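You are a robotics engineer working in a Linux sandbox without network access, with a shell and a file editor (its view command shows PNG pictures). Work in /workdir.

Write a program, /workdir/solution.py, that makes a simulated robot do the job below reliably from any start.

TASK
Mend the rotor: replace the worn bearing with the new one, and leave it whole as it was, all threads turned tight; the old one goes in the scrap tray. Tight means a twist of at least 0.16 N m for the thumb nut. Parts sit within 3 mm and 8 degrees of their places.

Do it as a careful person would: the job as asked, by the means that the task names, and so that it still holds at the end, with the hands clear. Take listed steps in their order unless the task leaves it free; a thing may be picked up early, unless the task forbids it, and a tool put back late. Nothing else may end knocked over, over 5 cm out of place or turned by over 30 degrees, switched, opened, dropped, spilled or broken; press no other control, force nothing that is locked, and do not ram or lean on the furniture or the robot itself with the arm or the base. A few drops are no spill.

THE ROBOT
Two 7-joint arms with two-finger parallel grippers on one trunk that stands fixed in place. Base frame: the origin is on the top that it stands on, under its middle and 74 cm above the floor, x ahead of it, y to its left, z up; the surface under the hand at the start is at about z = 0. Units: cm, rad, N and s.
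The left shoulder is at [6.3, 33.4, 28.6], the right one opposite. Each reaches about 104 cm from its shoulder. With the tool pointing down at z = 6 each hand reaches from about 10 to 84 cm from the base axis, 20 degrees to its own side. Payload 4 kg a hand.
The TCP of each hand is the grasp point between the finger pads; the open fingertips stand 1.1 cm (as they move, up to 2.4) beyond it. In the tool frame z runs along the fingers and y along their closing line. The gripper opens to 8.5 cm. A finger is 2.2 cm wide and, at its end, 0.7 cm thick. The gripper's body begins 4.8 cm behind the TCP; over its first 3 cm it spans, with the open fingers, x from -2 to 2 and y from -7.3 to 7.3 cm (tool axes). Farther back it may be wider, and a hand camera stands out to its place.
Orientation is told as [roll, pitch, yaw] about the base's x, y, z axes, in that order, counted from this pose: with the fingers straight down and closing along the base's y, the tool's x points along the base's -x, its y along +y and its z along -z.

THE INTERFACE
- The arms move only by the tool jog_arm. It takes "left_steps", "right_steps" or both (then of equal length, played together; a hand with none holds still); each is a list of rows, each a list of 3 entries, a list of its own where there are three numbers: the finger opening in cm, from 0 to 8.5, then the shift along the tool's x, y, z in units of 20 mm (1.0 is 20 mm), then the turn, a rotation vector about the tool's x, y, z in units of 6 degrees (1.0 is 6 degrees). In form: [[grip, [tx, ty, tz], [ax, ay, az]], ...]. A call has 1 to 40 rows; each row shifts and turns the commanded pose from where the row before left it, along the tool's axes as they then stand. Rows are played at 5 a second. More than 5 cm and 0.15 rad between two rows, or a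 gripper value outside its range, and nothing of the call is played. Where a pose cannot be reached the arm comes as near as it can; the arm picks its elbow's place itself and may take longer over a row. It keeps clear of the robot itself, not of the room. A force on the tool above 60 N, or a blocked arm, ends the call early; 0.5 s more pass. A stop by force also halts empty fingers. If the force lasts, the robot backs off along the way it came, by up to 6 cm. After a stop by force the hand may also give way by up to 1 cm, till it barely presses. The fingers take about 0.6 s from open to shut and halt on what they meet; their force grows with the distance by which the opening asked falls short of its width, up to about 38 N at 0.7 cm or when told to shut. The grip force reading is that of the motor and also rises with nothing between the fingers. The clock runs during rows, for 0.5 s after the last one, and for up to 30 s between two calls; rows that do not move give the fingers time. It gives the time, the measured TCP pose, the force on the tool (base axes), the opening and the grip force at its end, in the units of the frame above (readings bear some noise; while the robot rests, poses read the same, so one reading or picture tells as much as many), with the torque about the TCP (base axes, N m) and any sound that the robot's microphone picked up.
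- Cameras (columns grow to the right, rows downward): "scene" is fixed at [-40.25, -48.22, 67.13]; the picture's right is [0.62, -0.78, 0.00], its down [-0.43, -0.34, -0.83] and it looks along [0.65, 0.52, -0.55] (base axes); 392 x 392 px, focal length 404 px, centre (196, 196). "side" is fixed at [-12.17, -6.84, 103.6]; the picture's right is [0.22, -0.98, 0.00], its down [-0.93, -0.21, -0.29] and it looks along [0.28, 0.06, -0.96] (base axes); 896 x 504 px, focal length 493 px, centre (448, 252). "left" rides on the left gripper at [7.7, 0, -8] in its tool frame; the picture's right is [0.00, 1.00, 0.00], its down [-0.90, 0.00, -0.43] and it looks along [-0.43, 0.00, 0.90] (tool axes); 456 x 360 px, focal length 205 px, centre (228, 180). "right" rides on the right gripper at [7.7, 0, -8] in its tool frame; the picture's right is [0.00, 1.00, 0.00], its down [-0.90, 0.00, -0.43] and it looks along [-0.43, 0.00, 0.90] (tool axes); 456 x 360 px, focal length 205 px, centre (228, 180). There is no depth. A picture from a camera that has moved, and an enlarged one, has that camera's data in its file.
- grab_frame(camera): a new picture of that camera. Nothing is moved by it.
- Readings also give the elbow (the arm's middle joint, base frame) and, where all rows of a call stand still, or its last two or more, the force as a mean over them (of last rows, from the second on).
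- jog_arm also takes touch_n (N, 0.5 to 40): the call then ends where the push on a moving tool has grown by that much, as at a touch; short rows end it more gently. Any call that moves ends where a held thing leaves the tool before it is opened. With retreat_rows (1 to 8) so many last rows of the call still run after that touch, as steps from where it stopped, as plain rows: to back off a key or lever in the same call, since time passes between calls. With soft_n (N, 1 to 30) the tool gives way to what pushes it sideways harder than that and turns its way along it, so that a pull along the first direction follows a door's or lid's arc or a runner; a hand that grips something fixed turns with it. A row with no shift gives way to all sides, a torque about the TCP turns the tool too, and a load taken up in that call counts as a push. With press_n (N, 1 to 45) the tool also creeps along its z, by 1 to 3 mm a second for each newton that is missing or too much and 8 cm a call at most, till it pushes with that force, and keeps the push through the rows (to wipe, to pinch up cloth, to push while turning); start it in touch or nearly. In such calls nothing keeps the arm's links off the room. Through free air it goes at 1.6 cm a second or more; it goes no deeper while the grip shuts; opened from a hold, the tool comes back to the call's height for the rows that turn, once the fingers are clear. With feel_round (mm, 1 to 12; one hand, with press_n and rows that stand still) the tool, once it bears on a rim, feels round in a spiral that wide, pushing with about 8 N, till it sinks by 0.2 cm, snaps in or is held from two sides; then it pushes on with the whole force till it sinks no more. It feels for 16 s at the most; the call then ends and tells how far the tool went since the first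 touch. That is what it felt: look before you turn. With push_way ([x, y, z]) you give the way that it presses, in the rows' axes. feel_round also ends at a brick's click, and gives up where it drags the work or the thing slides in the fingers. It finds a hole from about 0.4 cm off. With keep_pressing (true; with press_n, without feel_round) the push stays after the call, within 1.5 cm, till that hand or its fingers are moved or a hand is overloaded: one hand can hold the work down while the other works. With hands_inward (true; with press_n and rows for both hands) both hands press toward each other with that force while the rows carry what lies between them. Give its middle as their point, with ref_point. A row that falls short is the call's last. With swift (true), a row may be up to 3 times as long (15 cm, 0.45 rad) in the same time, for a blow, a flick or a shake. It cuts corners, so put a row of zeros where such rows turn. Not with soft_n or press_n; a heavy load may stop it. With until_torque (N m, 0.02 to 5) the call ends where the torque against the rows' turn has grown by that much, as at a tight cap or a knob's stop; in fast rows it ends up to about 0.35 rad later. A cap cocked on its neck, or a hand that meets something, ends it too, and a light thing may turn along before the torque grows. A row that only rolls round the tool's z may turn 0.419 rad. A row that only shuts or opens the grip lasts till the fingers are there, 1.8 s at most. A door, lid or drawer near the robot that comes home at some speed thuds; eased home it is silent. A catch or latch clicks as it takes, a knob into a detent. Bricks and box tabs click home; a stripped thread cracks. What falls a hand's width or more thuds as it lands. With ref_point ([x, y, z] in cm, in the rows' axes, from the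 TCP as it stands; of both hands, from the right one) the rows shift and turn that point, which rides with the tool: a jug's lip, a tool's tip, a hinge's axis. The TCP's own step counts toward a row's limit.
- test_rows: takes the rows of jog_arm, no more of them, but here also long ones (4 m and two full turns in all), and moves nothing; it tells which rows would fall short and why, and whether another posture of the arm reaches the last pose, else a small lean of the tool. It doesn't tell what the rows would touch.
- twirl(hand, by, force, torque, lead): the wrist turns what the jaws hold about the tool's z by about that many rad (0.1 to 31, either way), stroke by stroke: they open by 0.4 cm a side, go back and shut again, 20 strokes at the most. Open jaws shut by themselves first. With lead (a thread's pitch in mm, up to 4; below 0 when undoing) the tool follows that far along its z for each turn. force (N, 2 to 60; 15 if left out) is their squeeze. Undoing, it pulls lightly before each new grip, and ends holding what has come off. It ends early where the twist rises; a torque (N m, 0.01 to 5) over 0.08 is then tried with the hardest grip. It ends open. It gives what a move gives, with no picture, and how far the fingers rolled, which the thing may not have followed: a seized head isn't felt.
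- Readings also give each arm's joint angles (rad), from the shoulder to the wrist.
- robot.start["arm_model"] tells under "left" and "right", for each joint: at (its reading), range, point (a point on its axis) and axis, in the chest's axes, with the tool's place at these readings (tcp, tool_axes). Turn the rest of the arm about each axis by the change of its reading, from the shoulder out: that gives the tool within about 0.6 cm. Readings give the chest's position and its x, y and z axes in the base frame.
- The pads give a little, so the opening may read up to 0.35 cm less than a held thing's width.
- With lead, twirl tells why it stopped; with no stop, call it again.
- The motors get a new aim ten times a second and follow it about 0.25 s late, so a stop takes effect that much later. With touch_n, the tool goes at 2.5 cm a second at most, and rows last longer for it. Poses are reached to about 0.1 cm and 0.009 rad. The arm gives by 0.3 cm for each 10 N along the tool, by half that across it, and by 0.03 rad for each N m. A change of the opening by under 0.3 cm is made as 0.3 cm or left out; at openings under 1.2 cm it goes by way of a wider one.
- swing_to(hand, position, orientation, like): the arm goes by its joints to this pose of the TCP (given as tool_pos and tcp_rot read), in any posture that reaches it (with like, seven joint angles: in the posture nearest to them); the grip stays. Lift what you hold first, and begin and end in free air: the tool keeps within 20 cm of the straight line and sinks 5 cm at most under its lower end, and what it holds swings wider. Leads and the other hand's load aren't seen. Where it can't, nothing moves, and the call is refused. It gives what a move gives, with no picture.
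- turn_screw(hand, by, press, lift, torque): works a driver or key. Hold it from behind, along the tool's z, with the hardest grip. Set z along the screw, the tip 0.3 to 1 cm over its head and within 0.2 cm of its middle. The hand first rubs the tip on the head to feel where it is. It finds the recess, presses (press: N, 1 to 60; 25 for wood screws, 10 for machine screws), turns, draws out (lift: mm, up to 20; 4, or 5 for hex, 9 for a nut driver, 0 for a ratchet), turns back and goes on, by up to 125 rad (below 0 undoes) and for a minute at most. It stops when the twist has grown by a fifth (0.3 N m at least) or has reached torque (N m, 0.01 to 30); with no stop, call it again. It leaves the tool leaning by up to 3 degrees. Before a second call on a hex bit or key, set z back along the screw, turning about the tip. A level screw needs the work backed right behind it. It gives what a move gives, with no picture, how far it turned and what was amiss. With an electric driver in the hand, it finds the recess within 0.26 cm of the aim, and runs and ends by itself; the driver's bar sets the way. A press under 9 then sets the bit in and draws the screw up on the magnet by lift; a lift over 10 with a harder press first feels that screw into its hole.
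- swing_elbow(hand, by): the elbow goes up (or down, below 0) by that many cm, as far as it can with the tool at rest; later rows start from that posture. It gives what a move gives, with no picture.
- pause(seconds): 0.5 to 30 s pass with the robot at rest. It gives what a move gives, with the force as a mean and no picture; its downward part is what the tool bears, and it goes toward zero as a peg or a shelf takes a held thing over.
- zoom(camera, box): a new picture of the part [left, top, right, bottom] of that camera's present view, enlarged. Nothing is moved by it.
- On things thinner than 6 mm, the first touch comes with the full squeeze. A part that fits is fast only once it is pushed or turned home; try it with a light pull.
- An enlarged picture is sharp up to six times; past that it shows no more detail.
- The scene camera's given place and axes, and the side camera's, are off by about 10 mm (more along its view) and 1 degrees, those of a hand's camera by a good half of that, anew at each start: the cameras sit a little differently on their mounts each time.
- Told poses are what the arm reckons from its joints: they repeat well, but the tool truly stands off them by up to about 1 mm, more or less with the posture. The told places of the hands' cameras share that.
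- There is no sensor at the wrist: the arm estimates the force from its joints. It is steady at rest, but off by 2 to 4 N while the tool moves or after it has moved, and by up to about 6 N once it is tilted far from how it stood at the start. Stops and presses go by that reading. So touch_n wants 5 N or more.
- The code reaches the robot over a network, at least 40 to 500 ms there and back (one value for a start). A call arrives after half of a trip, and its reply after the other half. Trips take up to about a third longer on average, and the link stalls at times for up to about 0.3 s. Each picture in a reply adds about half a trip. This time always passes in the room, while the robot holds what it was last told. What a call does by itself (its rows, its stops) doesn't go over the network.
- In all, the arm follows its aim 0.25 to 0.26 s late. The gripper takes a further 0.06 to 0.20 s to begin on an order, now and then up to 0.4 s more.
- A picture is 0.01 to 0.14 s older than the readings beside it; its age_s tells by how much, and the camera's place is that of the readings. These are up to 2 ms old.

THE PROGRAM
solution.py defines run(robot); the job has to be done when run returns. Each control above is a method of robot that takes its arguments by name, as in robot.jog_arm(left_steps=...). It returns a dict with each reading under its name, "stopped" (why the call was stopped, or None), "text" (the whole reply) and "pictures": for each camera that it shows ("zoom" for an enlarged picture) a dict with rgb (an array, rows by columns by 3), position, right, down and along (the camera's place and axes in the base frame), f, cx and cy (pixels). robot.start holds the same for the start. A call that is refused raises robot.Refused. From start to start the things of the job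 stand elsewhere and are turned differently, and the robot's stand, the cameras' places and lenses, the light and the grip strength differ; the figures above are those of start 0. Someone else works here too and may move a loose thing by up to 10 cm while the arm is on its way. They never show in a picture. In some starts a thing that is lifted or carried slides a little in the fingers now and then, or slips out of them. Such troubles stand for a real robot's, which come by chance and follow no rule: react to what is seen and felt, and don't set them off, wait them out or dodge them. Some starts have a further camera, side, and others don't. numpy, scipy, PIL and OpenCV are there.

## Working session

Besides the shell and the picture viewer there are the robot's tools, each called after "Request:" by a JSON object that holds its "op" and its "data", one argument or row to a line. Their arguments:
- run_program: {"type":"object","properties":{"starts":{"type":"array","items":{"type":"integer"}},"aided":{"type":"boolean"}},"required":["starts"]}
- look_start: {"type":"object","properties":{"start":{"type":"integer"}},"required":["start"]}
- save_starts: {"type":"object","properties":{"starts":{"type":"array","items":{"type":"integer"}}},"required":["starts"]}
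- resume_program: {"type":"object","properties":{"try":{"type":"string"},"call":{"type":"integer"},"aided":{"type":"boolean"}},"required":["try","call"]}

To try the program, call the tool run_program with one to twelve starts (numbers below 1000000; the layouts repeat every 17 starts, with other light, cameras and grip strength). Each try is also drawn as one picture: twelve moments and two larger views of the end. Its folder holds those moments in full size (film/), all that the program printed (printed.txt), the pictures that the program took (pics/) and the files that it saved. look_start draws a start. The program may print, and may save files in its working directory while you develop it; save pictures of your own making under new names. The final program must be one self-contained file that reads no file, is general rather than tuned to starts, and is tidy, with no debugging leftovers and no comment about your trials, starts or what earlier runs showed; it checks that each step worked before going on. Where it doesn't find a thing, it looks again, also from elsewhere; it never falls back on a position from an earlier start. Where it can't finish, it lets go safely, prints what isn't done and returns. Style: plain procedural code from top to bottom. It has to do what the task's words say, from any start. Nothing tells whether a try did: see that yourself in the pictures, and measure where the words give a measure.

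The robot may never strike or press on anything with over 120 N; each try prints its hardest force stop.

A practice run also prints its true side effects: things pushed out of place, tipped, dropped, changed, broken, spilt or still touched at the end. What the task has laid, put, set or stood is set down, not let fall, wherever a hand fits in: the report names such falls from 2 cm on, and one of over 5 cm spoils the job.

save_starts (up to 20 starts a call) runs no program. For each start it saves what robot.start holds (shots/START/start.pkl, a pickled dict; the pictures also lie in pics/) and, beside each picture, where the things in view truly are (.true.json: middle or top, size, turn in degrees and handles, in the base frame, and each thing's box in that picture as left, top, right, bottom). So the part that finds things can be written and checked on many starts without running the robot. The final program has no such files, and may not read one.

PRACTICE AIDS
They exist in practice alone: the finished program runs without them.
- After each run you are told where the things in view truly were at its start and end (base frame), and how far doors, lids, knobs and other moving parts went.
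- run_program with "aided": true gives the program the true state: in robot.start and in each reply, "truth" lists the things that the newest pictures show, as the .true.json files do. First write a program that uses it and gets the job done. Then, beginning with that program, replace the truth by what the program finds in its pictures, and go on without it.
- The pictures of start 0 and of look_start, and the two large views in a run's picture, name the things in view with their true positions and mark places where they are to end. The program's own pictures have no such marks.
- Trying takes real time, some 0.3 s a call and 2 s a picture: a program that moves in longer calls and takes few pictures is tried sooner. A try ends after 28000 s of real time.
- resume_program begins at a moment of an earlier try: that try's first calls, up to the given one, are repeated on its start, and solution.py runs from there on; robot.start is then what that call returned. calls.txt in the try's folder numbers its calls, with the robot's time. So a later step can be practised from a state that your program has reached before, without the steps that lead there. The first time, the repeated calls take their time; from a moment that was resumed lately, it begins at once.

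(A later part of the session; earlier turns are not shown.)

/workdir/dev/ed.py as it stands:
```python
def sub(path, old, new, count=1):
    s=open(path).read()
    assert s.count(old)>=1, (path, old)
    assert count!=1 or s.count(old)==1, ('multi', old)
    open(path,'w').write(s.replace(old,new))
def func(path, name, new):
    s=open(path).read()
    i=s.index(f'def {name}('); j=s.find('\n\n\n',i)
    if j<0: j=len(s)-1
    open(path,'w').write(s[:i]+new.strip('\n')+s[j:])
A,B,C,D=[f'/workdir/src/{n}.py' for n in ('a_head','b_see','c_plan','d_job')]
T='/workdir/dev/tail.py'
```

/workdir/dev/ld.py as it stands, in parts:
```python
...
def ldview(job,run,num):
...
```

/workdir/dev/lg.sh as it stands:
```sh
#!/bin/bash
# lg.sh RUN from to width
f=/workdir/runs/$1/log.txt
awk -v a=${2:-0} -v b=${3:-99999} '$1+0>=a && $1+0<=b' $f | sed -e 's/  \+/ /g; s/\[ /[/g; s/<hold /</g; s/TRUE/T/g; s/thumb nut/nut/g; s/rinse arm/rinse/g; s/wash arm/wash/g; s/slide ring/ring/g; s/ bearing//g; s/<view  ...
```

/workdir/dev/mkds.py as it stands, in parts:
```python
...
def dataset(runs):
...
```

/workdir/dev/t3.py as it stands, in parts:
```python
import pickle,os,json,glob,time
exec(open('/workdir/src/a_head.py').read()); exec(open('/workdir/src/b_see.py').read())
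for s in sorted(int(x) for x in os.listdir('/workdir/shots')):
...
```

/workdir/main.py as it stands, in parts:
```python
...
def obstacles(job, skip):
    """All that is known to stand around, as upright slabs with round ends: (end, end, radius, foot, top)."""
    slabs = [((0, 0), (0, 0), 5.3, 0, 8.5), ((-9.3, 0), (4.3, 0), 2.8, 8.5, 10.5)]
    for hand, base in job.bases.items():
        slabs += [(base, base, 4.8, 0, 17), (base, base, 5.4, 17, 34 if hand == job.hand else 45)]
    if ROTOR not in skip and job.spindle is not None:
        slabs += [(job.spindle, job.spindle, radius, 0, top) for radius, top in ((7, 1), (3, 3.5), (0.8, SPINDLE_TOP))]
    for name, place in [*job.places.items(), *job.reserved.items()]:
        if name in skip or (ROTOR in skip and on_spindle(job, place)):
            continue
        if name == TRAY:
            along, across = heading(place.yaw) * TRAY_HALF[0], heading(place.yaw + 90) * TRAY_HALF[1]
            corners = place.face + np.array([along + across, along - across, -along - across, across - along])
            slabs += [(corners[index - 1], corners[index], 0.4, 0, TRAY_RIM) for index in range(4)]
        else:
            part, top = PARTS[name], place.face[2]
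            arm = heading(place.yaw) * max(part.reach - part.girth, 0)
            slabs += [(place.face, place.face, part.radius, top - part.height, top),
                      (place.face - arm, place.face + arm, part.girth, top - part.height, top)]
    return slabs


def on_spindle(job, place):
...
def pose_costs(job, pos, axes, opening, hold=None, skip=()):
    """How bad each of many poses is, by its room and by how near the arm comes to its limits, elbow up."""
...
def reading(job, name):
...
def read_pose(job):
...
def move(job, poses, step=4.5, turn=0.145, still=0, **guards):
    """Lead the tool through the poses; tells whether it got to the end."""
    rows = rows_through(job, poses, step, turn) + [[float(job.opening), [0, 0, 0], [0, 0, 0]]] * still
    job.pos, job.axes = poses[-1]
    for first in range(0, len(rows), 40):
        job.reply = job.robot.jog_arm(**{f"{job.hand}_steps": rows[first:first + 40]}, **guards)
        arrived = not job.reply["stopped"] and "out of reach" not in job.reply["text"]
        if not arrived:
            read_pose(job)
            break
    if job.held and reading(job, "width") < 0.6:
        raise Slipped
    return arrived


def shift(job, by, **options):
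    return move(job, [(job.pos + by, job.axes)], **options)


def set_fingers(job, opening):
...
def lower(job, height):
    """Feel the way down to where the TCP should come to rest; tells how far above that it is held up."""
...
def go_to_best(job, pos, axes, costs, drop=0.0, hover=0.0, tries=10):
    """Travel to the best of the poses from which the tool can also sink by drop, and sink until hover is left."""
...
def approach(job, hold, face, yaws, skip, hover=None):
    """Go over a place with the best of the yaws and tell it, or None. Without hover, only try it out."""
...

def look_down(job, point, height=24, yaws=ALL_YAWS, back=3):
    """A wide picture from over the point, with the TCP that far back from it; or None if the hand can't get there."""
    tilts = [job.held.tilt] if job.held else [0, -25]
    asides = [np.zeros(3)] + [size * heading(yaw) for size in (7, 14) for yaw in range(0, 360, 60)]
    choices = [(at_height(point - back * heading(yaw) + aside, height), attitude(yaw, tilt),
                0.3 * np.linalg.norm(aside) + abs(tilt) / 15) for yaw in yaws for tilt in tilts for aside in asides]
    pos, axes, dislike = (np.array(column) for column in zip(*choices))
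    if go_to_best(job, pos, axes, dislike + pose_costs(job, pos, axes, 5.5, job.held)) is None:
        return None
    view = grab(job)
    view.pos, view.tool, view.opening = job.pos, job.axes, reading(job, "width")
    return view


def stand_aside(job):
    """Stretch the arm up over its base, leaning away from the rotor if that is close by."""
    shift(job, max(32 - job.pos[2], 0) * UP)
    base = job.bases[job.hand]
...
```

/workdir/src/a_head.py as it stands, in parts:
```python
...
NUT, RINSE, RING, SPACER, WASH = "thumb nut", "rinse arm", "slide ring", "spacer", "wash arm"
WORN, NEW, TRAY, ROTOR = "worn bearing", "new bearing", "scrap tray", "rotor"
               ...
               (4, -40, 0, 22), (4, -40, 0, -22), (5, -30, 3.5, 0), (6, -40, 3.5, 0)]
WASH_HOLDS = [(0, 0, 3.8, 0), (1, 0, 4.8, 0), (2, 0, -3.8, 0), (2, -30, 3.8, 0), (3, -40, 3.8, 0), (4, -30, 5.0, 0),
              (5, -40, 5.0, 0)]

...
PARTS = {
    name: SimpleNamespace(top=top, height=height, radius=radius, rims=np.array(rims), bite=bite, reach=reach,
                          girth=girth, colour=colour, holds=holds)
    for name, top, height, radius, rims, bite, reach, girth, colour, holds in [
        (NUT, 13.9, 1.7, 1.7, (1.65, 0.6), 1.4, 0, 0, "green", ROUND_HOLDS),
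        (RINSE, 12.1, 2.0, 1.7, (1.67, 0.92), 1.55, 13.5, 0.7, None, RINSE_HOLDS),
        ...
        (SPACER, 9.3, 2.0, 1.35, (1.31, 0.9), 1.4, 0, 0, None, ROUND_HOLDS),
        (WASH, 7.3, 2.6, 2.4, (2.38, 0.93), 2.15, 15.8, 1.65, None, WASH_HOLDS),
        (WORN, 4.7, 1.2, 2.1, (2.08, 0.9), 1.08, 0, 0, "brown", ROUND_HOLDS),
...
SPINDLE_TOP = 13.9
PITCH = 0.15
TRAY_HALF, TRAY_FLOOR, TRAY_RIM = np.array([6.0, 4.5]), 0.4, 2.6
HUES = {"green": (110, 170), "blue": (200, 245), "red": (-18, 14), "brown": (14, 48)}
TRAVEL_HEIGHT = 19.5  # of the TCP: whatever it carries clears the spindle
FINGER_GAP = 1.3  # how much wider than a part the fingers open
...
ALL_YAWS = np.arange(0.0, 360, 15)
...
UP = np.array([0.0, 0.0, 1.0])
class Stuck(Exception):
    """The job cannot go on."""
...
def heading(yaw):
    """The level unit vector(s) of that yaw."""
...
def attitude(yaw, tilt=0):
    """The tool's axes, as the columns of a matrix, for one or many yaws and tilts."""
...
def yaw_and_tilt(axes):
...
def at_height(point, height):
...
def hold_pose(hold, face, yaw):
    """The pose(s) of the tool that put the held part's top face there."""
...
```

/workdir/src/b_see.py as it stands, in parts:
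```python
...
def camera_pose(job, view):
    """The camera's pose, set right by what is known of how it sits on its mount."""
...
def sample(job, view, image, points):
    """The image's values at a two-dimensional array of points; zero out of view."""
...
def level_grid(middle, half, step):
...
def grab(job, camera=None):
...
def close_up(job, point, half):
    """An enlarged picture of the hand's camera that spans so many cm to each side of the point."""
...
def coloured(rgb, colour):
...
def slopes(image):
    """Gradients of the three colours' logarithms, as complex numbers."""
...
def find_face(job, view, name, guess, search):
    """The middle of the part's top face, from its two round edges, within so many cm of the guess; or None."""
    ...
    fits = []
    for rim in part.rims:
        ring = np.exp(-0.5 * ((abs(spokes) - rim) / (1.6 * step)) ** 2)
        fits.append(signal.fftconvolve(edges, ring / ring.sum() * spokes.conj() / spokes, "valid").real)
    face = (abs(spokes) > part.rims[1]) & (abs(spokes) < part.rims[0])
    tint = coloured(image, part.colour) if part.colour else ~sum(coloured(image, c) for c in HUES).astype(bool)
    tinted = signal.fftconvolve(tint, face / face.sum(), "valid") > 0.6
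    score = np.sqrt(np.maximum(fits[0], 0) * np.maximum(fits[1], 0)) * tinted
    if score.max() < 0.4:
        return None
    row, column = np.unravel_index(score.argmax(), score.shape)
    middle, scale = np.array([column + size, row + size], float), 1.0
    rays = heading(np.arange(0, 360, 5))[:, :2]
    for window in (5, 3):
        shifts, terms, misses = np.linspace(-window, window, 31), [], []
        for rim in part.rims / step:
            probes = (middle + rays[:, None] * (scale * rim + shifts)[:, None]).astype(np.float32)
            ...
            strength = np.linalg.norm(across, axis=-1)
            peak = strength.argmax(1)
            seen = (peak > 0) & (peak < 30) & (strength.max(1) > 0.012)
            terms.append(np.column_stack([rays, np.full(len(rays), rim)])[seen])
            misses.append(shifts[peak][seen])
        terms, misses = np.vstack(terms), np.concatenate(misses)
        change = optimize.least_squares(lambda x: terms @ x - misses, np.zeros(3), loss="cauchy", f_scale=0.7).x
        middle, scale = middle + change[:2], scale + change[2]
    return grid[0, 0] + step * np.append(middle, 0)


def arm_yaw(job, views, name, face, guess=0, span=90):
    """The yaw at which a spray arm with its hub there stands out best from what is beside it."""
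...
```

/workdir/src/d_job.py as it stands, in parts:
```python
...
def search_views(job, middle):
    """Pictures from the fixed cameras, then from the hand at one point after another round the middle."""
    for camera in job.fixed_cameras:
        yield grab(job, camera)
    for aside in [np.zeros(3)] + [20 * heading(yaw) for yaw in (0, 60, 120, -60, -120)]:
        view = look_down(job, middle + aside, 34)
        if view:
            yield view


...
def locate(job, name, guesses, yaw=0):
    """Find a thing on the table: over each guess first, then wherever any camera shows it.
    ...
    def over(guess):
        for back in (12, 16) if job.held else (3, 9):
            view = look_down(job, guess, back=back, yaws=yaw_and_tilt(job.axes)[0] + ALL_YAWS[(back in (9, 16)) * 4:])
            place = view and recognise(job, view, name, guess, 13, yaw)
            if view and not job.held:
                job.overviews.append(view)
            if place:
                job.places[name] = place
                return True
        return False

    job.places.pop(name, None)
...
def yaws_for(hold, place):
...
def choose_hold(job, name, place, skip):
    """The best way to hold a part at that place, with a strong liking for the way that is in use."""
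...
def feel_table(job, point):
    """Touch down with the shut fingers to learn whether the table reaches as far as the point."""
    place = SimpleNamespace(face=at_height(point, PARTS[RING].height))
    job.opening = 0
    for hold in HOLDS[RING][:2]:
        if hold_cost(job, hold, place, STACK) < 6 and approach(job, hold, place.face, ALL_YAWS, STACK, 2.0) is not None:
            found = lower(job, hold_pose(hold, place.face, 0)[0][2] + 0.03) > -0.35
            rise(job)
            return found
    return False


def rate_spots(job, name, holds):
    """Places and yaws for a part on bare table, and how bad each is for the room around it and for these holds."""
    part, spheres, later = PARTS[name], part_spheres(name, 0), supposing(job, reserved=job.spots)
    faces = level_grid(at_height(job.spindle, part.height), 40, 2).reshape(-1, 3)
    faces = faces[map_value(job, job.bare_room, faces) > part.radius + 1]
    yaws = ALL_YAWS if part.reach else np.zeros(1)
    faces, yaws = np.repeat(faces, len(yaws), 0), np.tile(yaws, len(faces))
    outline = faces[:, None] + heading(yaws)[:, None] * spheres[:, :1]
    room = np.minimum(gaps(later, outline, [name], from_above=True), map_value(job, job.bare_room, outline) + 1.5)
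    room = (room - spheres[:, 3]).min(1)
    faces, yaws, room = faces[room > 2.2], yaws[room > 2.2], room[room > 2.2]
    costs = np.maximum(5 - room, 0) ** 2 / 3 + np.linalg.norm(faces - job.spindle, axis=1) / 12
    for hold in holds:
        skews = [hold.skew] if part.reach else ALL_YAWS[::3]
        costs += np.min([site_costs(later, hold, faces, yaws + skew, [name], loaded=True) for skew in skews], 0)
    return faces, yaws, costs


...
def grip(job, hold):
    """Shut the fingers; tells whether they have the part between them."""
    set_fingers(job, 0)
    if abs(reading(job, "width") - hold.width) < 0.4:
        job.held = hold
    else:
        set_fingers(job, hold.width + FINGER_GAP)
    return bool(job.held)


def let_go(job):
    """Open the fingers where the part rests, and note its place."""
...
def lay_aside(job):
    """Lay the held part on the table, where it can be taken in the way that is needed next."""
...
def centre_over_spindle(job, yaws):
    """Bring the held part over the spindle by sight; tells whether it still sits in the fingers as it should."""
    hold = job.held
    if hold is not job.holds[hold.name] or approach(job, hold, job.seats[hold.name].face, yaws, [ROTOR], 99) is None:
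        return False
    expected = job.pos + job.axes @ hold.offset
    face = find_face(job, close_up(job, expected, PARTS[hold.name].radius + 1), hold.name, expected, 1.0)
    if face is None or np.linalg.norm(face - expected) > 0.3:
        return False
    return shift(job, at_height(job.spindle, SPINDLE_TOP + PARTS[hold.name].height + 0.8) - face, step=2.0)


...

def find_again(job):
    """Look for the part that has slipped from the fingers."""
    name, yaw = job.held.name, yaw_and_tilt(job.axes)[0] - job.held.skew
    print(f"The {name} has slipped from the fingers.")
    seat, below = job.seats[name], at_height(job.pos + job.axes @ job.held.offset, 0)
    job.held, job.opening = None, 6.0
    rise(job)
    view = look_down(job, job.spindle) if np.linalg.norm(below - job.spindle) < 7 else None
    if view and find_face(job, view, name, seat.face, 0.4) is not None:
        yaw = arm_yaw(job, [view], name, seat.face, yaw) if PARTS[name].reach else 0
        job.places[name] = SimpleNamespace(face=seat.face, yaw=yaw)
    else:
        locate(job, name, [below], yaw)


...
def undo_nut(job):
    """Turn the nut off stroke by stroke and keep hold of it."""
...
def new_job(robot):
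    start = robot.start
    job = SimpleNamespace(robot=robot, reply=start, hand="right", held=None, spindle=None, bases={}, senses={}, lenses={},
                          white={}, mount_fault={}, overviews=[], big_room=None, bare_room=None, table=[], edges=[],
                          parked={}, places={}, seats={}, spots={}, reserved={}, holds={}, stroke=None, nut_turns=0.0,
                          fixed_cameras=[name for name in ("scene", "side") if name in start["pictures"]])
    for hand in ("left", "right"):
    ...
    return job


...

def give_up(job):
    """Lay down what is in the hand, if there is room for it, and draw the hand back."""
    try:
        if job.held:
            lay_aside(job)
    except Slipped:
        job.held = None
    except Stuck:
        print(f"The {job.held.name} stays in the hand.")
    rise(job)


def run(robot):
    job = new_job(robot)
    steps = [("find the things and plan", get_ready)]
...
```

View /tmp/a.png

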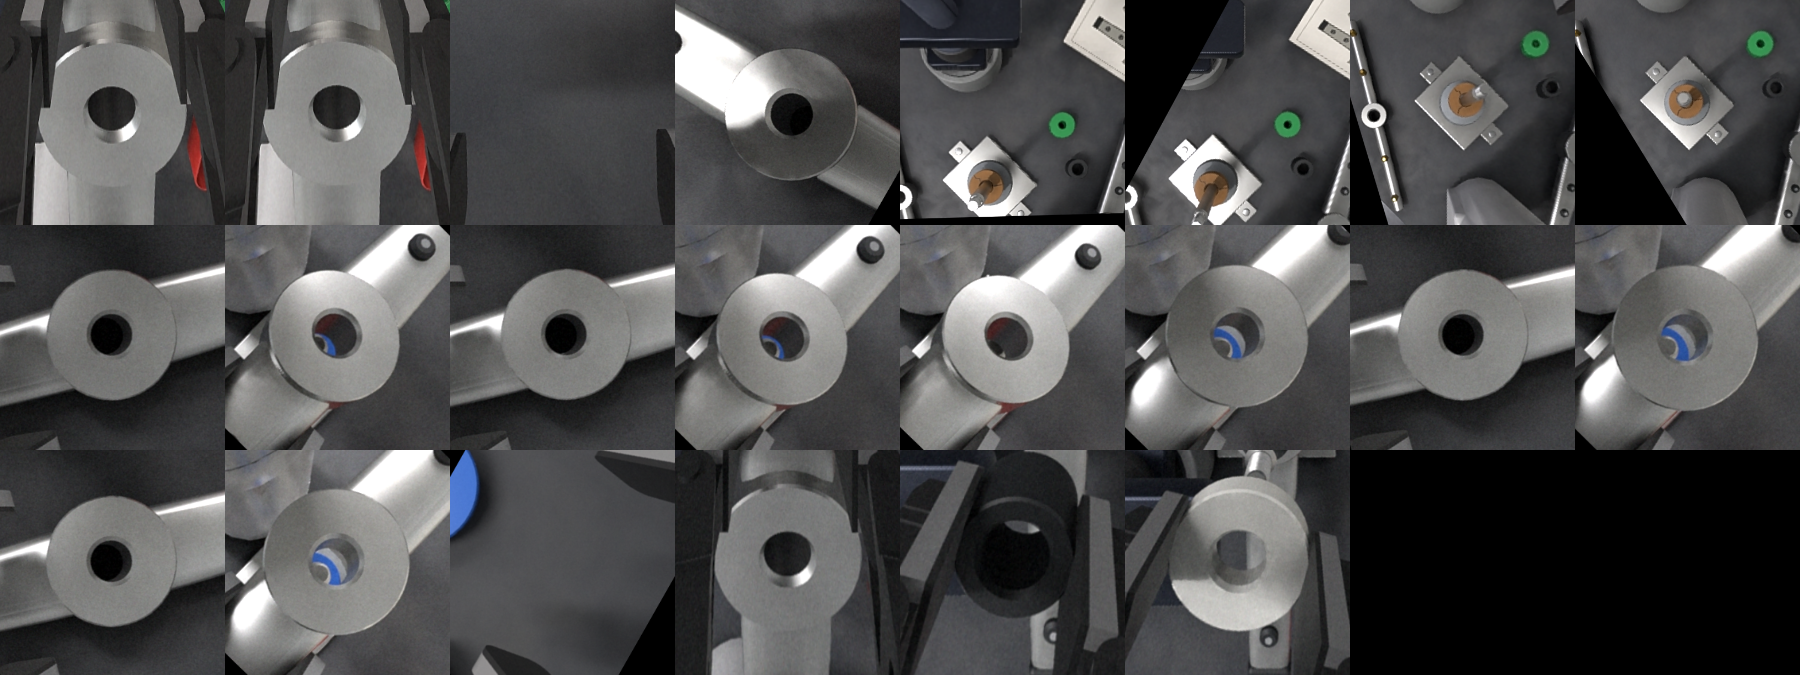

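```bash
cd /workdir; grep -H -i "slip" runs/01[34]_*/printed.txt; grep -H -i "left the tool" runs/01[34]_*/log.txt | cut -c1-260; dev/lg.sh 014_start12 520 600 230 | head -40; for r in runs/014_*; do echo -n "$r "; grep -o "grip(<hold thumb nut.*" $r/log.txt | head -1 | grep -o "g=[0-9.]*"; done
```

```text
runs/013_start3/printed.txt:Stopped: a part has slipped.
runs/013_start6/printed.txt:The rinse arm has slipped from the fingers.
runs/014_start12/printed.txt:The thumb nut has slipped from the fingers.
runs/014_start12/printed.txt:The worn bearing has slipped from the fingers.
runs/013_start3/log.txt: 273.6 #165         !! jog_arm ['stopped in row 17 (left hand): the held thing left the tool; the commanded pose is now the measured one']
runs/013_start3/log.txt: 274.6 #166         !! jog_arm ['stopped in row 2 (left hand): the held thing left the tool; the commanded pose is now the measured one']
runs/013_start6/log.txt: 281.8 #164           !! jog_arm ['heard: thud', 'stopped in row 5 (right hand): the held thing left the tool; the commanded pose is now the measured one']
runs/014_start12/log.txt: 385.2 #220           !! jog_arm ['stopped in row 2 (right hand): the held thing left the tool; the commanded pose is now the measured one']
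runs/014_start12/log.txt: 569.8 #329         !! jog_arm ['stopped in row 4 (right hand): the held thing left the tool; the commanded pose is now the measured one']
runs/014_start12/log.txt: 604.0 #363           !! jog_arm ['stopped in row 3 (right hand): the held thing left the tool; the commanded pose is now the measured one']
 523.2 #300 approach(<spacer t0 a0 s0>, [15.47 15.81 2], all, [spacer], 3.30) -> 30.00 q=[1.39 0.73 0.02 1.66 -0.01 0.76 -0.85]
 527.9 #302 lower(2.98) -> -0.06 p=[15.42 15.8 2.92] F=[-0.8 -0.6 -0.3] M=[-0.13 -0.23 -0.01] w=2.6 g=31.4 T [15.4, 15.8, 1.0] yaw -135.0
 529.2 #303 let_go() Mz=-0.01 spacer: T [15.4, 15.8, 1.0] yaw -135.0
 531.6 #304 end lay_aside -> True 
 531.6 #304 carry(wash, lay_aside)
 531.6 #304 take(wash)
 531.6 #305 approach(<wash t0 a3.8 s0>, [3.47 17.81 7.3 ], [46.], [rotor]) -> 46.00 q=[1.38 0.54 0.01 1.5 -0.01 1.1 -0.85]
 531.6 #305 choose_hold(wash, <place [3.47 17.81 7.3 ] 46.0>, [rotor]) -> <wash t0 a3.8 s0> 
 535.9 #308 approach(<wash t0 a3.8 s0>, [3.47 17.81 7.3 ], [46.], [rotor], 3.20) -> 46.00 q=[1.62 0.64 -0.09 1.67 0.07 0.84 -0.93]
 535.9 #309 arm_yaw([<view right>], wash, [3.47 17.81 7.3 ], 46.00, 12) -> 45.00 T [3.4, 17.8, 6.0] yaw -135.0
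 541.5 #312 grip(<wash t0 a3.8 s0>) -> True p=[0.77 15.04 7.49] F=[-1.1 0.5 0.3] M=[-0.1 -0.22 -0.08] w=3.31 g=30.6 T [3.4, 17.8, 6.0] yaw -135.0
 544.3 #313 lay_aside()
 550.5 #317 approach(<wash t0 a3.8 s0>, [19.47 23.81 2.6 ], [105.], [wash], 3.30) -> 105.00 q=[1.15 0.85 -0.28 1.44 0.27 0.89 0.33]
 554.8 #319 lower(2.78) -> 0.10 p=[20.46 20.14 2.88] F=[-1.7 -0.4 -1] M=[-0.07 -0.48 0.07] w=3.31 g=31.0 T [19.3, 23.9, 1.3] yaw -74.0
 556.3 #320 let_go() Mz=0.06 wash: T [19.3, 23.9, 1.3] yaw -74.0
 558.7 #321 end lay_aside -> True 
 558.7 #321 carry(worn, scrap)
 558.7 #321 take(worn)
 558.7 #322 approach(<worn t-30 a0 s0>, [3.47 17.81 4.7 ], all, [rotor]) -> 90.00 q=[1.13 0.69 -0.33 1.28 0.22 1.22 0.37]
 558.7 #322 choose_hold(worn, <place [3.47 17.81 4.7 ] 0.0>, [rotor]) -> <worn t-30 a0 s0> 
 563.3 #325 approach(<worn t-30 a0 s0>, [3.47 17.81 4.7 ], all, [rotor], 3.20) -> 90.00 q=[1.73 0.54 0.12 2.18 0.27 -0.1 -0.35]
 568.0 #328 grip(<worn t-30 a0 s0>) -> True p=[3.45 17.16 6.1 ] F=[-1.9 1.8 1.4] M=[-0.51 -0.35 -0.17] w=4.05 g=30.7 T [3.4, 17.8, 4.1] yaw -135.0
 569.8 #329 !! jog_arm ['stopped in row 4 (right hand): the held thing left the tool; ']
 569.8 #329 scrap()
 569.8 #329 locate(scrap tray, [[31.83 32.56 2.6 ]])
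 571.5 #330 !! jog_arm ['stopped in row 4 (right hand): the force on the tool passed its limit at 60 N (the readings are from after the stop); ']
 573.5 #332 !! jog_arm ['stopped in row 3 (right hand): the force on the tool passed its limit at 66 N (the readings are from after the stop); ']
 575.6 #334 !! jog_arm ['stopped in row 3 (right hand): the force on the tool passed its limit at 78 N (the readings are from after the stop); ']
 577.6 #336 !! jog_arm ['stopped in row 3 (right hand): the force on the tool passed its limit at 67 N (the readings are from after the stop); ']
 579.4 #338 !! jog_arm ['right hand out of reach, approached as far as the arm can: row 3 (row 3: the arm would meet the other arm; short by 0.4 cm and 0.0 rad)', 'stopped in row 3 (right hand): the force on the tool passed its li
 581.8 #340 !! jog_arm ['stopped in row 3 (right hand): the force on the tool passed its limit at 79 N (the readings are from after the stop); ']
 581.8 #341 test: (row 1: the arm would meet the other arm; short by 0.8 cm and 0.017 rad; another posture of the arm reaches th
 581.8 #342 test: (row 1: the arm would meet the other arm; short by 1.2 cm and 0.0 rad; another posture of the arm reaches the 
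 584.6 #344 !! jog_arm ['stopped in row 3 (right hand): the force on the tool passed its limit at 82 N (the readings are from after the stop); ']
 586.6 #346 !! jog_arm ['stopped in row 3 (right hand): the force on the tool passed its limit at 67 N (the readings are from after the stop); ']
 588.6 #348 !! jog_arm ['stopped in row 3 (right hand): the force on the tool passed its limit at 68 N (the readings are from after the stop); ']
 590.6 #350 !! jog_arm ['stopped in row 2 (right hand): the force on the tool passed its limit at 73 N (the readings are from after the stop); ']
 592.6 #352 !! jog_arm ['stopped in row 3 (right hand): the force on the tool passed its limit at 78 N (the readings are from after the stop); ']
 594.4 #353 !! jog_arm ['stopped in row 4 (right hand): the force on the tool passed its limit at 63 N (the readings are from after the stop); ']
 596.5 #355 !! jog_arm ['stopped in row 3 (right hand): the force on the tool passed its limit at 69 N (the readings are from after the stop); ']
runs/014_start0 g=37.6
runs/014_start1 g=37.6
runs/014_start12 g=30.4
runs/014_start13 g=39.6
runs/014_start16 g=36.7
runs/014_start2 g=34.2
runs/014_start3 g=34.0
runs/014_start4 g=33.6
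runs/014_start5 g=33.6
runs/014_start6 g=33.0
runs/014_start7 g=42.3
runs/014_start9 g=35.5
```

```bash
cd /workdir; dev/lg.sh 013_start6 262 340 200 | head -40; echo; dev/lg.sh 013_start3 255 280 200; echo; dev/lg.sh 014_start12 370 420 200
```

```text
 264.7 #152 lower(2.62) -> 0.66 p=[1.15 18.07 3.28] F=[-0.3 -0.4 0.7] M=[0. 0.1 -0.02] w=3.4 g=32.8 T [1.2, 18.0, 0.9] yaw 80.0
 266.0 #153 let_go() Mz=-0.03 nut: T [1.2, 18.0, 0.9] yaw 80.0
 266.0 #153 end lay_aside -> True 
 266.0 #153 carry(rinse, lay_aside)
 266.0 #153 take(rinse)
 271.9 #157 approach(<rinse t0 a0 s180>, [15.17 10.03 12.1 ], [115.], [rotor], 3.20) -> 115.00 q=[1.28 0.47 -0.12 1.75 0.07 0.92 0.58]
 271.9 #158 arm_yaw([<view right>], rinse, [15.17 10.03 12.1 ], -65.00, 12) -> -65.00 T [15.2, 10.0, 11.3] yaw 115.0
 277.5 #161 grip(<rinse t0 a0 s180>) -> True p=[15.22 9.99 12.9 ] F=[-0.1 0.7 -0.4] M=[-0.22 0.16 0.16] w=3.4 g=32.5 T [15.2, 10.0, 11.4] yaw 115.0
 279.4 #162 lay_aside()
 281.8 #164 !! jog_arm ['heard: thud', 'stopped in row 5 (right hand): the held thing left the tool; ']
 281.8 #164 find_again()
 281.8 #164 locate(rinse, [[27.34 3.15 0]])
 284.7 #168 find_face(rinse, [27.34 3.15 2], 13) -> [28.74 5.09 2] T [28.8, 5.1, 1.3] yaw 90.0
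 284.7 #168 arm_yaw([<view right>], rinse, [28.74 5.09 2], -150.00) -> -90.00 T [28.8, 5.1, 1.3] yaw 90.0
 284.7 #168 take(rinse)
 284.7 #168 approach(<rinse t0 a0 s180>, [28.74 5.09 2], [90.], [rinse], 3.20) q=[1.06 0.27 0.07 1.77 -0.02 1.1 0.38]
 284.7 #168 END real 884 cpu 6
 284.7 #168 nut T [1.2, 18.0, 0.9] yaw 80.0
 284.7 #168 rinse T [28.8, 5.1, 1.3] yaw 90.0
 284.7 #168 ring T [15.2, 10.0, 9.7] yaw 90.0
 284.7 #168 spacer T [15.2, 10.0, 8.3] yaw 90.0
 284.7 #168 wash T [15.2, 10.0, 6.0] yaw 90.0
 284.7 #168 worn T [15.2, 10.0, 4.1] yaw 90.0
 284.7 #168 new T [-0.2, 9.5, 0.6] yaw -90.0
 284.7 #168 scrap tray T [4.2, -15.8, 1.3] yaw 101.0

 256.0 #158 grip(<nut t-40 a0 s0>) -> True p=[11.29 -24.8 16.6 ] F=[-1.2 4.5 1.3] M=[-0.25 -0.02 0.26] w=3.32 g=33.8 T [10.5, -24.9, 13.7] yaw 85.0
 260.1 #159 turn_hand([10.47 -24.92 14.55], -175.57, -45.57) -> -45.57 p=[9.86 -24.35 16.64] F=[-2.1 0. -2] M=[0.13 -0.45 -0.15] w=3.32 g=33.9 T [10.5, -24.9, 13.8] yaw -146.0
 262.1 #161 nut_is_free() -> False p=[9.86 -24.35 16.64] F=[-2. -0.4 -4.9] M=[0.17 -0.46 -0.13] w=3.32 g=33.7 T [10.5, -24.9, 13.8] yaw -146.0
 263.2 #162 let_go() Mz=-0.14 scrap tray: T [16.9, -10.1, 1.3] yaw 177.0
 267.2 #163 turn_hand([10.47 -24.92 14.6 ], -45.57, -175.57) -> -175.57 
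 269.0 #164 grip(<nut t-40 a0 s0>) -> True p=[11.27 -24.83 16.78] F=[-1.5 2.5 0] M=[-0.08 0.05 0] w=3.36 g=33.6 T [10.5, -24.9, 13.8] yaw -145.0
 273.6 #165 !! jog_arm ['stopped in row 17 (left hand): the held thing left the tool; ']
 273.6 #165 lay_aside()
 274.6 #166 !! jog_arm ['stopped in row 2 (left hand): the held thing left the tool; ']
 274.6 #166 END real 830 cpu 6
 274.6 #166 nut T [10.5, -24.9, 13.8] yaw -17.0
 274.6 #166 rinse T [10.5, -24.9, 11.3] yaw -20.0
 274.6 #166 ring T [10.5, -24.9, 9.7] yaw -45.0
 274.6 #166 spacer T [10.5, -24.9, 8.3] yaw -45.0
 274.6 #166 wash T [10.5, -24.9, 6.0] yaw -45.0
 274.6 #166 worn T [10.5, -24.9, 4.1] yaw -45.0
 274.6 #166 new T [33.1, -32.7, 0.6] yaw -63.0
 274.6 #166 scrap tray T [16.9, -10.1, 1.3] yaw 177.0

 370.0 #213 nut_is_free() -> False p=[3.48 17.86 16.46] F=[1.5 21.9 -4] M=[0.31 -0.37 0.09] w=3.29 g=30.6 T [3.4, 17.8, 13.8] yaw 118.0
 372.1 #214 let_go() Mz=0.11 scrap tray: T [31.6, 32.6, 1.3] yaw -149.0
 375.9 #215 turn_hand([3.47 17.81 14.97], 252.87, 92.87) -> 92.87 
 377.2 #216 grip(<nut t0 a0 s0>) -> True p=[3.52 16.75 15.73] F=[4.6 -0.8 -0.1] M=[-0.06 -0.44 -0.23] w=3.31 g=31.1 T [3.4, 17.8, 13.7] yaw -34.0
 380.9 #217 turn_hand([3.47 17.81 14.97], 92.87, 252.87) -> 252.87 p=[3.48 17.97 15.99] F=[3. 26.8 -5.5] M=[0.36 -0.36 0.07] w=3.29 g=30.9 T [3.4, 17.8, 13.8] yaw 118.0
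 383.9 #219 nut_is_free() -> True p=[3.39 17.55 16.28] F=[0.7 22.2 -17.4] M=[-0.11 -0.17 0.2 ] w=3.29 g=30.4 T [3.4, 17.8, 13.8] yaw 118.0
 383.9 #219 lay_aside()
 385.2 #220 !! jog_arm ['stopped in row 2 (right hand): the held thing left the tool; ']
 385.2 #220 find_again()
 391.1 #225 find_face(nut, [3.47 17.81 13.9 ], 0.40) -> [3.59 17.75 13.9 ] T [3.4, 17.8, 13.8] yaw 119.0
 391.1 #225 take(nut)
 391.1 #225 undo_nut()
 394.9 #228 approach(<nut t0 a0 s0>, [3.47 17.81 15.03], 172.87, [rotor], 2.00) -> 172.87 q=[1.51 0.6 -0.18 1.47 0.12 1.09 1.3 ]
 397.4 #229 turn_hand([3.47 17.81 17.03], 172.87, 92.87) -> 92.87 
 400.6 #231 grip(<nut t0 a0 s0>) -> True p=[3.45 17.84 16] F=[-2.7 -0.8 0.8] M=[-0.07 -0.25 0.11] w=3.4 g=30.8 T [3.4, 17.8, 13.8] yaw 119.0
 405.0 #232 turn_hand([3.47 17.81 15.03], 92.87, 252.87) -> 252.87 p=[3.47 17.86 16.03] F=[-0.9 0.2 -0.6] M=[-0.03 -0.29 0.09] w=3.4 g=31.1 T [3.4, 17.8, 13.8] yaw -82.0
 407.7 #234 nut_is_free() -> False p=[3.47 17.86 16.03] F=[-1. 0.5 -3.8] M=[-0.02 -0.3 0.07] w=3.4 g=30.8 T [3.4, 17.8, 13.8] yaw -82.0
 409.8 #235 let_go() Mz=0.09 nut: T [3.4, 17.8, 13.8] yaw -82.0
 413.3 #236 turn_hand([3.47 17.81 15.1 ], 252.87, 92.87) -> 92.87 
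 414.8 #237 grip(<nut t0 a0 s0>) -> True p=[3.45 17.9 16.08] F=[-2.4 -1.1 -0.2] M=[0.1 0.07 0.08] w=3.36 g=30.8 T [3.4, 17.8, 13.8] yaw -82.0
 418.3 #238 turn_hand([3.47 17.81 15.1 ], 92.87, 252.87) -> 252.87 p=[3.46 17.82 16.09] F=[-3. -1.4 -0.8] M=[0.05 0.04 -0.16] w=3.36 g=30.9 T [3.4, 17.8, 13.9] yaw 78.0
```

```bash
cd /workdir; python3 - <<'E'
exec(open('/workdir/dev/mkds.py').read())
src=open('/workdir/src/b_see.py').read().replace('    if score.max() < 0.4:','    job.sc=score.max()\n    if score.max() < 0.15:').replace('    return grid[0, 0] + step * np.append(middle, 0)','    job.scale=scale\n    return grid[0, 0] + step * np.append(middle, 0)'); exec(src)
ds=dataset([r.split('/')[-1] for r in sorted(glob.glob('runs/014_*'))])
import collections
R=collections.defaultdict(list)
for d in ds:
    if d.name==TRAY or d.search>2: continue
    v=ldview(d.job,d.run,d.pic); p=find_face(d.job,v,d.name,d.guess,d.search)
    if p is None: continue
    kind='hand' if d.guess[2]>15 else 'near' if d.guess[2]<5 else 'spin'
    o=camera_pose(d.job,v)[0]; q=o+(p-o)/d.job.scale
    top=d.true[2]+{RINSE:0.75,NUT:0.82}.get(d.name,PARTS[d.name].height/2)
    R[d.name,kind].append((d.job.scale,p[2]-top,q[2]-top,np.hypot(*(p-d.true)[:2]),np.hypot(*(q-d.true)[:2]),np.linalg.norm(p-o)))
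    if kind=='hand' and d.name==WASH: print(d.run,d.tilt,np.array(R[d.name,kind][-1]).round(3),d.job.sc)
np.set_printoptions(precision=3)
for k,v in sorted(R.items()): v=np.array(v); print(k,len(v),'mean',v.mean(0),'sd',v.std(0)[:3])
E
```

```text
014_start0 1 [ 0.96 -0.01 -0.29  0.14  0.32 13.52] 0.3920194030182777
014_start0 1 [ 0.96  0.02 -0.27  0.07  0.42 13.48] 0.41782501522314747
014_start1 1 [ 0.99  0.   -0.04  0.08  0.1   9.04] 0.7168458460400204
014_start16 1 [ 0.97  0.03 -0.21  0.06  0.3  14.25] 0.6366647703965549
014_start2 0 [ 0.99  0.   -0.13  0.08  0.04 10.17] 0.6751122655065038
014_start3 18 [ 0.98  0.98  0.78  0.29  0.32 12.37] 0.2071984481914961
014_start3 17 [ 0.99  1.03  0.97  0.23  0.23 12.35] 0.20560610825019657
014_start3 22 [ 0.99  1.13  0.99  0.41  0.43 12.41] 0.20091650968079877
014_start3 6 [ 1.01  0.36  0.48  0.33  0.35 12.32] 0.2497346781626845
014_start3 2 [ 0.97  0.17 -0.26  0.18  0.12 12.36] 0.31612730656562027
014_start3 2 [ 0.97  0.16 -0.23  0.12  0.07 12.36] 0.3290773086283652
014_start4 1 [ 0.98 -0.09 -0.25  0.12  0.37 13.22] 0.57952875433727
014_start5 1 [ 0.95  0.12 -0.29  0.27  0.31 14.31] 0.49689911822312566
014_start6 0 [ 0.99  0.05 -0.06  0.09  0.04  9.59] 0.6510462873599755
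014_start7 0 [ 1.    0.   -0.01  0.15  0.17 13.13] 0.681381870558863
014_start9 0 [ 0.99 -0.02 -0.09  0.01  0.03  9.38] 0.7016073231237728
('new bearing', 'hand') 10 mean [ 0.993 -0.002 -0.091  0.075  0.069 12.377] sd [0.009 0.08  0.125]
('new bearing', 'near') 10 mean [ 1.003  0.     0.041  0.088  0.092 15.561] sd [0.008 0.    0.124]
('rinse arm', 'hand') 9 mean [ 0.986  0.003 -0.124  0.08   0.118 11.601] sd [0.012 0.041 0.084]
('rinse arm', 'near') 9 mean [ 1.    -0.05  -0.055  0.076  0.099 14.219] sd [0.009 0.    0.109]
('slide ring', 'hand') 9 mean [ 0.984  0.03  -0.123  0.1    0.151 12.199] sd [0.01  0.033 0.092]
('slide ring', 'near') 9 mean [ 1.012  0.     0.152  0.105  0.156 14.78 ] sd [0.006 0.    0.065]
('spacer', 'hand') 9 mean [ 0.988 -0.026 -0.136  0.127  0.171 11.726] sd [0.012 0.084 0.127]
('spacer', 'near') 9 mean [ 0.994  0.    -0.071  0.089  0.18  14.304] sd [0.016 0.    0.201]
('thumb nut', 'hand') 10 mean [ 0.99   0.041 -0.05   0.067  0.096 11.54 ] sd [0.01  0.088 0.073]
('thumb nut', 'near') 10 mean [ 0.998 -0.02  -0.056  0.079  0.082 14.07 ] sd [0.012 0.    0.131]
('thumb nut', 'spin') 111 mean [ 1.007 -0.026  0.156  0.075  0.102 19.642] sd [0.016 0.066 0.353]
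('wash arm', 'hand') 16 mean [ 0.981  0.246  0.068  0.165  0.228 12.14 ] sd [0.015 0.399 0.446]
('wash arm', 'near') 16 mean [ 0.987  0.    -0.172  0.117  0.135 14.839] sd [0.007 0.    0.103]
```

```bash
cd /workdir; cp -r src dev/src_014; python3 - <<'E'
import sys; sys.path.insert(0,'/workdir/dev')
from ed import *
sub(A,'(2.38, 0.93)','(2.35, 0.92)')
sub(A,'''WASH_HOLDS = [(0, 0, 3.8, 0), (1, 0, 4.8, 0), (2, 0, -3.8, 0), (2, -30, 3.8, 0), (3, -40, 3.8, 0), (4, -30, 5.0, 0),
              (5, -40, 5.0, 0)]''','''WASH_HOLDS = [(0, 0, 3.8, 0), (1.5, 0, 4.8, 0), (2, 0, -3.8, 0), (1, -15, 3.6, 0), (3, -30, 0, 0), (4, -40, 0, 0),
              (5, -30, 3.6, 0), (7, -40, 3.6, 0)]''')
func(B,'find_face','''
def fit_rims(slope, rims, middle, scale):
    """Refine the middle and the scale of circles with these radii (pixels) to the steepest slopes near them."""
    rays = heading(np.arange(0, 360, 5))[:, :2]
    for window in (5, 3):
        shifts, terms, misses = np.linspace(-window, window, 31), [], []
        for rim in rims:
            probes = (middle + rays[:, None] * (scale * rim + shifts)[:, None]).astype(np.float32)
            across = sum(cv2.remap(np.float32(values), probes[..., 0], probes[..., 1], cv2.INTER_LINEAR)
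                         * rays[:, axis, None, None] for axis, values in enumerate((slope.real, slope.imag)))
            strength = np.linalg.norm(across, axis=-1)
            peak = strength.argmax(1)
            seen = (peak > 0) & (peak < 30) & (strength.max(1) > 0.012)
            terms.append(np.column_stack([rays, np.full(len(rays), rim)])[seen])
            misses.append(shifts[peak][seen])
        terms, misses = np.vstack(terms), np.concatenate(misses)
        change = optimize.least_squares(lambda x: terms @ x - misses, np.zeros(3), loss="cauchy", f_scale=0.7).x
        middle, scale = middle + change[:2], scale + change[2]
    return middle, scale


def find_face(job, view, name, guess, search):
    """The middle of the part's top face, from its two round edges, within so many cm of the guess; or None.

    It is taken to be as high as the guess, unless a close look shows it clearly larger or smaller than that.
    """
    part, close = PARTS[name], search < 2
    scales = np.arange(0.92, 1.19, 0.02) if close else [1.0]
    step = max(0.025, 0.5 * np.linalg.norm(guess - view.origin) / view.f)
    size = int(scales[-1] * part.rims[0] / step) + 6
    grid = level_grid(guess, search + size * step, step)
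    image = sample(job, view, view.rgb, grid)
    slope = slopes(image)
    edges = (slope ** 2).sum(-1)
    edges /= abs(edges) + 0.015 ** 2
    spokes = level_grid(np.zeros(3), size * step, step) @ [1, 1j, 0] + 1e-9
    face = (abs(spokes) > part.rims[1]) & (abs(spokes) < part.rims[0])
    tint = coloured(image, part.colour) if part.colour else ~sum(coloured(image, c) for c in HUES).astype(bool)
    tinted = signal.fftconvolve(tint, face / face.sum(), "valid") > 0.6
    scores = []
    for scale in scales:
        rings = [np.exp(-0.5 * ((abs(spokes) - scale * rim) / (1.6 * step)) ** 2) for rim in part.rims]
        fits = [signal.fftconvolve(edges, ring / ring.sum() * spokes.conj() / spokes, "valid").real for ring in rings]
        scores.append(np.sqrt(np.maximum(fits, 0).prod(0)) * tinted - abs(scale - 1) / 2)
    if np.max(scores) < (0.28 if close else 0.4):
        return None
    index, row, column = np.unravel_index(np.argmax(scores), np.shape(scores))
    middle, scale = fit_rims(slope, part.rims / step, np.array([column, row]) + size, scales[index])
    face, origin = grid[0, 0] + step * np.append(middle, 0), camera_pose(job, view)[0]
    return origin + (face - origin) / scale if close and abs(scale - 1) > 0.05 else face
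''')
E
python3 - <<'E'
exec(open('/workdir/dev/mkds.py').read())
import time
src=open('/workdir/src/b_see.py').read().replace('    if np.max(scores) < (0.28','    job.sc=np.max(scores); job.scale=0\n    if np.max(scores) < (0.28').replace('    face, origin = grid','    job.scale=scale\n    face, origin = grid'); exec(src)
ds=dataset([r.split('/')[-1] for r in sorted(glob.glob('runs/014_*'))])
import collections
R=collections.defaultdict(list); t=time.time(); n=0
for d in ds:
    if d.name==TRAY or d.search>2: continue
    v=ldview(d.job,d.run,d.pic); p=find_face(d.job,v,d.name,d.guess,d.search); n+=1
    kind='hand' if d.guess[2]>15 else 'near' if d.guess[2]<5 else 'spin'
    if p is None or p[2]!=d.guess[2] or d.job.sc<0.5: print(d.run,d.pic[-12:],d.name,kind,'tilt',d.tilt,'score %.2f scale %.3f'%(d.job.sc,d.job.scale),None if p is None else p-d.guess, d.true-d.guess)
    if p is not None: R[d.name,kind].append((d.job.sc,d.job.scale,np.hypot(*(p-d.true)[:2])))
print((time.time()-t)/n)
np.set_printoptions(precision=3)
for k,v in sorted(R.items()): v=np.array(v); print(k,len(v),'mean',v.mean(0),'min',v.min(0)[:2],'max',v.max(0)[1:])
E
```

```text
014_start0 454_zoom.png rinse arm near tilt 0 score 0.05 scale 0.000 None [ 5.38  7.57 -0.7 ]
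014_start12 64_right.png thumb nut spin tilt 0 score 0.86 scale 1.087 [-0.3  -0.05  1.5 ] [-0.07 -0.01 -0.1 ]
014_start13 011_zoom.png thumb nut spin tilt 0 score 0.81 scale 1.050 [-0.43  0.36  1.46] [-0.16  0.41 -0.8 ]
014_start3 460_zoom.png wash arm hand tilt 18 score 0.44 scale 0.904 [ 0.11 -0.21 -1.3 ] [-0.05 -0.03 -2.28]
014_start3 485_zoom.png wash arm hand tilt 17 score 0.42 scale 0.900 [ 0.03 -0.11 -1.37] [-0.04  0.05 -2.33]
014_start3 509_zoom.png wash arm hand tilt 22 score 0.35 scale 0.925 [ 0.12 -0.24 -0.99] [-0.15  0.16 -2.43]
014_start4 366_zoom.png new bearing near tilt 0 score 0.00 scale 0.000 None [-4.82 -2.59 -0.6 ]
014_start7 010_zoom.png thumb nut spin tilt 0 score 0.79 scale 1.051 [-0.55 -0.29  1.42] [-0.15 -0.11 -0.8 ]
0.2758664326687737
('new bearing', 'hand') 10 mean [0.766 0.993 0.075] min [0.738 0.979] max [1.017 0.185]
('new bearing', 'near') 10 mean [0.83  1.003 0.088] min [0.78  0.987] max [1.024 0.128]
('rinse arm', 'hand') 9 mean [0.659 0.986 0.08 ] min [0.596 0.975] max [1.018 0.169]
('rinse arm', 'near') 9 mean [0.723 1.    0.075] min [0.61  0.987] max [1.012 0.128]
('slide ring', 'hand') 9 mean [0.689 0.981 0.094] min [0.579 0.97 ] max [1.004 0.17 ]
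('slide ring', 'near') 9 mean [0.797 1.012 0.105] min [0.723 1.006] max [1.027 0.196]
('spacer', 'hand') 9 mean [0.658 0.983 0.121] min [0.542 0.97 ] max [1.001 0.172]
('spacer', 'near') 9 mean [0.77  0.994 0.089] min [0.594 0.972] max [1.021 0.133]
('thumb nut', 'hand') 10 mean [0.768 0.99  0.067] min [0.687 0.968] max [1.01  0.158]
('thumb nut', 'near') 10 mean [0.833 0.996 0.08 ] min [0.73  0.989] max [1.014 0.146]
('thumb nut', 'spin') 111 mean [0.823 1.007 0.078] min [0.692 0.988] max [1.087 0.44 ]
('wash arm', 'hand') 16 mean [0.598 0.972 0.148] min [0.351 0.9  ] max [1.011 0.477]
('wash arm', 'near') 16 mean [0.706 0.999 0.114] min [0.54  0.988] max [1.017 0.208]
```

```bash
cd /workdir; python3 - <<'E'
import sys; sys.path.insert(0,'/workdir/dev')
from ed import *
func(C,'look_down','''
def look_down(job, point, height=24, yaws=ALL_YAWS, back=3):
    """A wide picture that shows the point clear of the fingers; or None if the hand can't get there.

    An upright hand stands so many cm back from the point, a leaning one farther.
    """
    choices = [(at_height(point - (back - 0.35 * tilt + behind) * heading(yaw) + beside * heading(yaw + 90), height),
                attitude(yaw, tilt), 0.3 * np.hypot(behind, beside) + abs(tilt) / 15)
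               for yaw in yaws for tilt in ([job.held.tilt] if job.held else [0, -25])
               for behind in (-4, 0, 7) for beside in (-14, -7, 0, 7, 14)]
    pos, axes, dislike = (np.array(column) for column in zip(*choices))
    if go_to_best(job, pos, axes, dislike + pose_costs(job, pos, axes, 5.5, job.held)) is None:
        return None
    view = grab(job)
    view.pos, view.tool, view.opening = job.pos, job.axes, reading(job, "width")
    return view
''')
sub(C,'''        if not arrived:
            read_pose(job)
            break
    if job.held and reading(job, "width") < 0.6:
        raise Slipped
    return arrived
''','''        if not arrived:
            read_pose(job)
            break
    if job.held and (reading(job, "width") < 0.7 * job.held.width or "left the tool" in job.reply["text"]):
        raise Slipped
    if job.reply["stopped"] and not guards:
        job.bumps += 1
        if job.bumps > 3:
            raise Stuck("the hand keeps running into something")
    return arrived
''')
func(C,'rise','''
def rise(job, step=3.0):
    """Go straight up to the height of travel; tells whether the hand is there."""
    top = at_height(job.pos, TRAVEL_HEIGHT)
    return job.pos[2] > top[2] - 0.3 or move(
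        job, [(at_height(job.pos, min(job.pos[2] + 1.5, top[2])), job.axes), (top, job.axes)], step=step)
''')
sub(C,'''    rise(job)
    drop = np.broadcast_to''','''    if not rise(job):
        return None
    drop = np.broadcast_to''')
sub(C,'((7, 1), (3, 3.5), (0.8, SPINDLE_TOP))','((4.5, 0.8), (3, 3.5), (0.8, SPINDLE_TOP))')
sub(C,'''        slabs += [(job.spindle, job.spindle, radius, 0, top) for radius, top in ((4.5, 0.8), (3, 3.5), (0.8, SPINDLE_TOP))]''',
'''        slabs += [(job.spindle, job.spindle, radius, 0, top) for radius, top in ROTOR_SHAPE]''')
sub(A,'''PITCH = 0.15
''','''ROTOR_SHAPE = [(4.5, 0.5), (3, 3.5), (0.8, SPINDLE_TOP)]  # radius and height of foot, housing and spindle
PITCH = 0.15
''')
sub(D,'''    room = (room - spheres[:, 3]).min(1)
''','''    room = (np.minimum(room, np.linalg.norm(outline - job.spindle, axis=-1) - 7) - spheres[:, 3]).min(1)
''')
sub(D,'''    set_fingers(job, hold.width + FINGER_GAP)
    read_pose(job)
''','''    set_fingers(job, hold.width + FINGER_GAP)
''')
sub(D,'''        for back in (12, 16) if job.held else (3, 9):
            view = look_down(job, guess, back=back, yaws=yaw_and_tilt(job.axes)[0] + ALL_YAWS[(back in (9, 16)) * 4:])
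''','''        for back, turns in ((3, ALL_YAWS), (7, ALL_YAWS[3:-2])):
            view = look_down(job, guess, back=back, yaws=yaw_and_tilt(job.axes)[0] + turns)
''')
sub(D,'''            if place:
                job.places[name] = place
''','''            if place:
                if name != TRAY and np.linalg.norm((place.face - job.spindle)[:2]) < 2.5:
                    place.face = job.seats[name].face
                job.places[name] = place
''')
func(D,'take','''
def pick(job, name):
    """Go down on a part, grip it and lift it clear; tells whether that worked."""
    part, place = PARTS[name], job.places[name]
    mounted = on_spindle(job, place)
    skip = [ROTOR if mounted else name]
    hold = choose_hold(job, name, place, skip)
    job.opening = hold.width + FINGER_GAP
    yaw = approach(job, hold, place.face, yaws_for(hold, place), skip, 3.2)
    if yaw is None:
        return False
    face = place.face
    if not mounted:
        face = find_face(job, close_up(job, face, part.radius + 1.5), name, at_height(face, part.height), 1.5)
        if face is None:
            return False
        face[2] = max(face[2], part.height)
    if part.reach:
        yaw = arm_yaw(job, [grab(job)], name, face, place.yaw, 12) + hold.skew
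    pos, axes = hold_pose(hold, face, yaw)
    move(job, [(pos + 2.6 * UP, axes)])
    move(job, [(pos, axes)], step=0.5, touch_n=9)
    if job.pos[2] > pos[2] + 0.4 or not grip(job, hold):
        return False
    if not rise(job, 1.5 if mounted else 3.0):
        lower(job, pos[2])
        let_go(job)
        return False
    del job.places[name]
    return True


def take(job, name):
    """Get a part into the hand from the spindle or the table, looking for it anew after a miss."""
    for attempt in range(6):
        place = job.places[name]
        if name == NUT and on_spindle(job, place):
            return undo_nut(job)
        if pick(job, name):
            return
        if attempt or not on_spindle(job, place):
            locate(job, name, [place.face], place.yaw)
    raise Stuck(f"the {name} can't be gripped")
''')
func(D,'find_again','''
def find_again(job):
    """Look for the part that has slipped from the fingers, unless it must have slid back down the spindle."""
    name, yaw = job.held.name, yaw_and_tilt(job.axes)[0] - job.held.skew
    print(f"The {name} has slipped from the fingers.")
    last = SimpleNamespace(face=job.pos + job.axes @ job.held.offset, yaw=yaw)
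    job.held = None
    set_fingers(job, 6.0)
    if on_spindle(job, last) and last.face[2] < SPINDLE_TOP + PARTS[name].height + 1:
        job.places[name] = SimpleNamespace(face=job.seats[name].face, yaw=yaw)
    else:
        locate(job, name, [last.face], yaw)
''')
sub(D,'''    if face is None or np.linalg.norm(face - expected) > 0.3:
        return False
''','''    if face is None or np.linalg.norm(face - expected) > 0.3:
        hold.dislike += 1
        return False
''')
sub(D,'nut_turns=0.0,','nut_turns=0.0, bumps=0,')
func(D,'give_up','''
def give_up(job):
    """Lay down what is in the hand, if there is room for it, and draw the hand back."""
    job.bumps = min(job.bumps, 3)
    try:
        if job.held:
            lay_aside(job)
    except Slipped:
        job.held = None
    except Stuck:
        print(f"The {job.held.name} stays in the hand.")
    with suppress(Stuck, Slipped):
        rise(job)
''')
E
grep -n "liked" src/d_job.py
```

```text
157:    liked = job.held or job.holds.get(name)
158:    for hold in sorted(HOLDS[name], key=lambda hold: hold_cost(job, hold, place, skip) - DETOUR * (hold is liked)):
```

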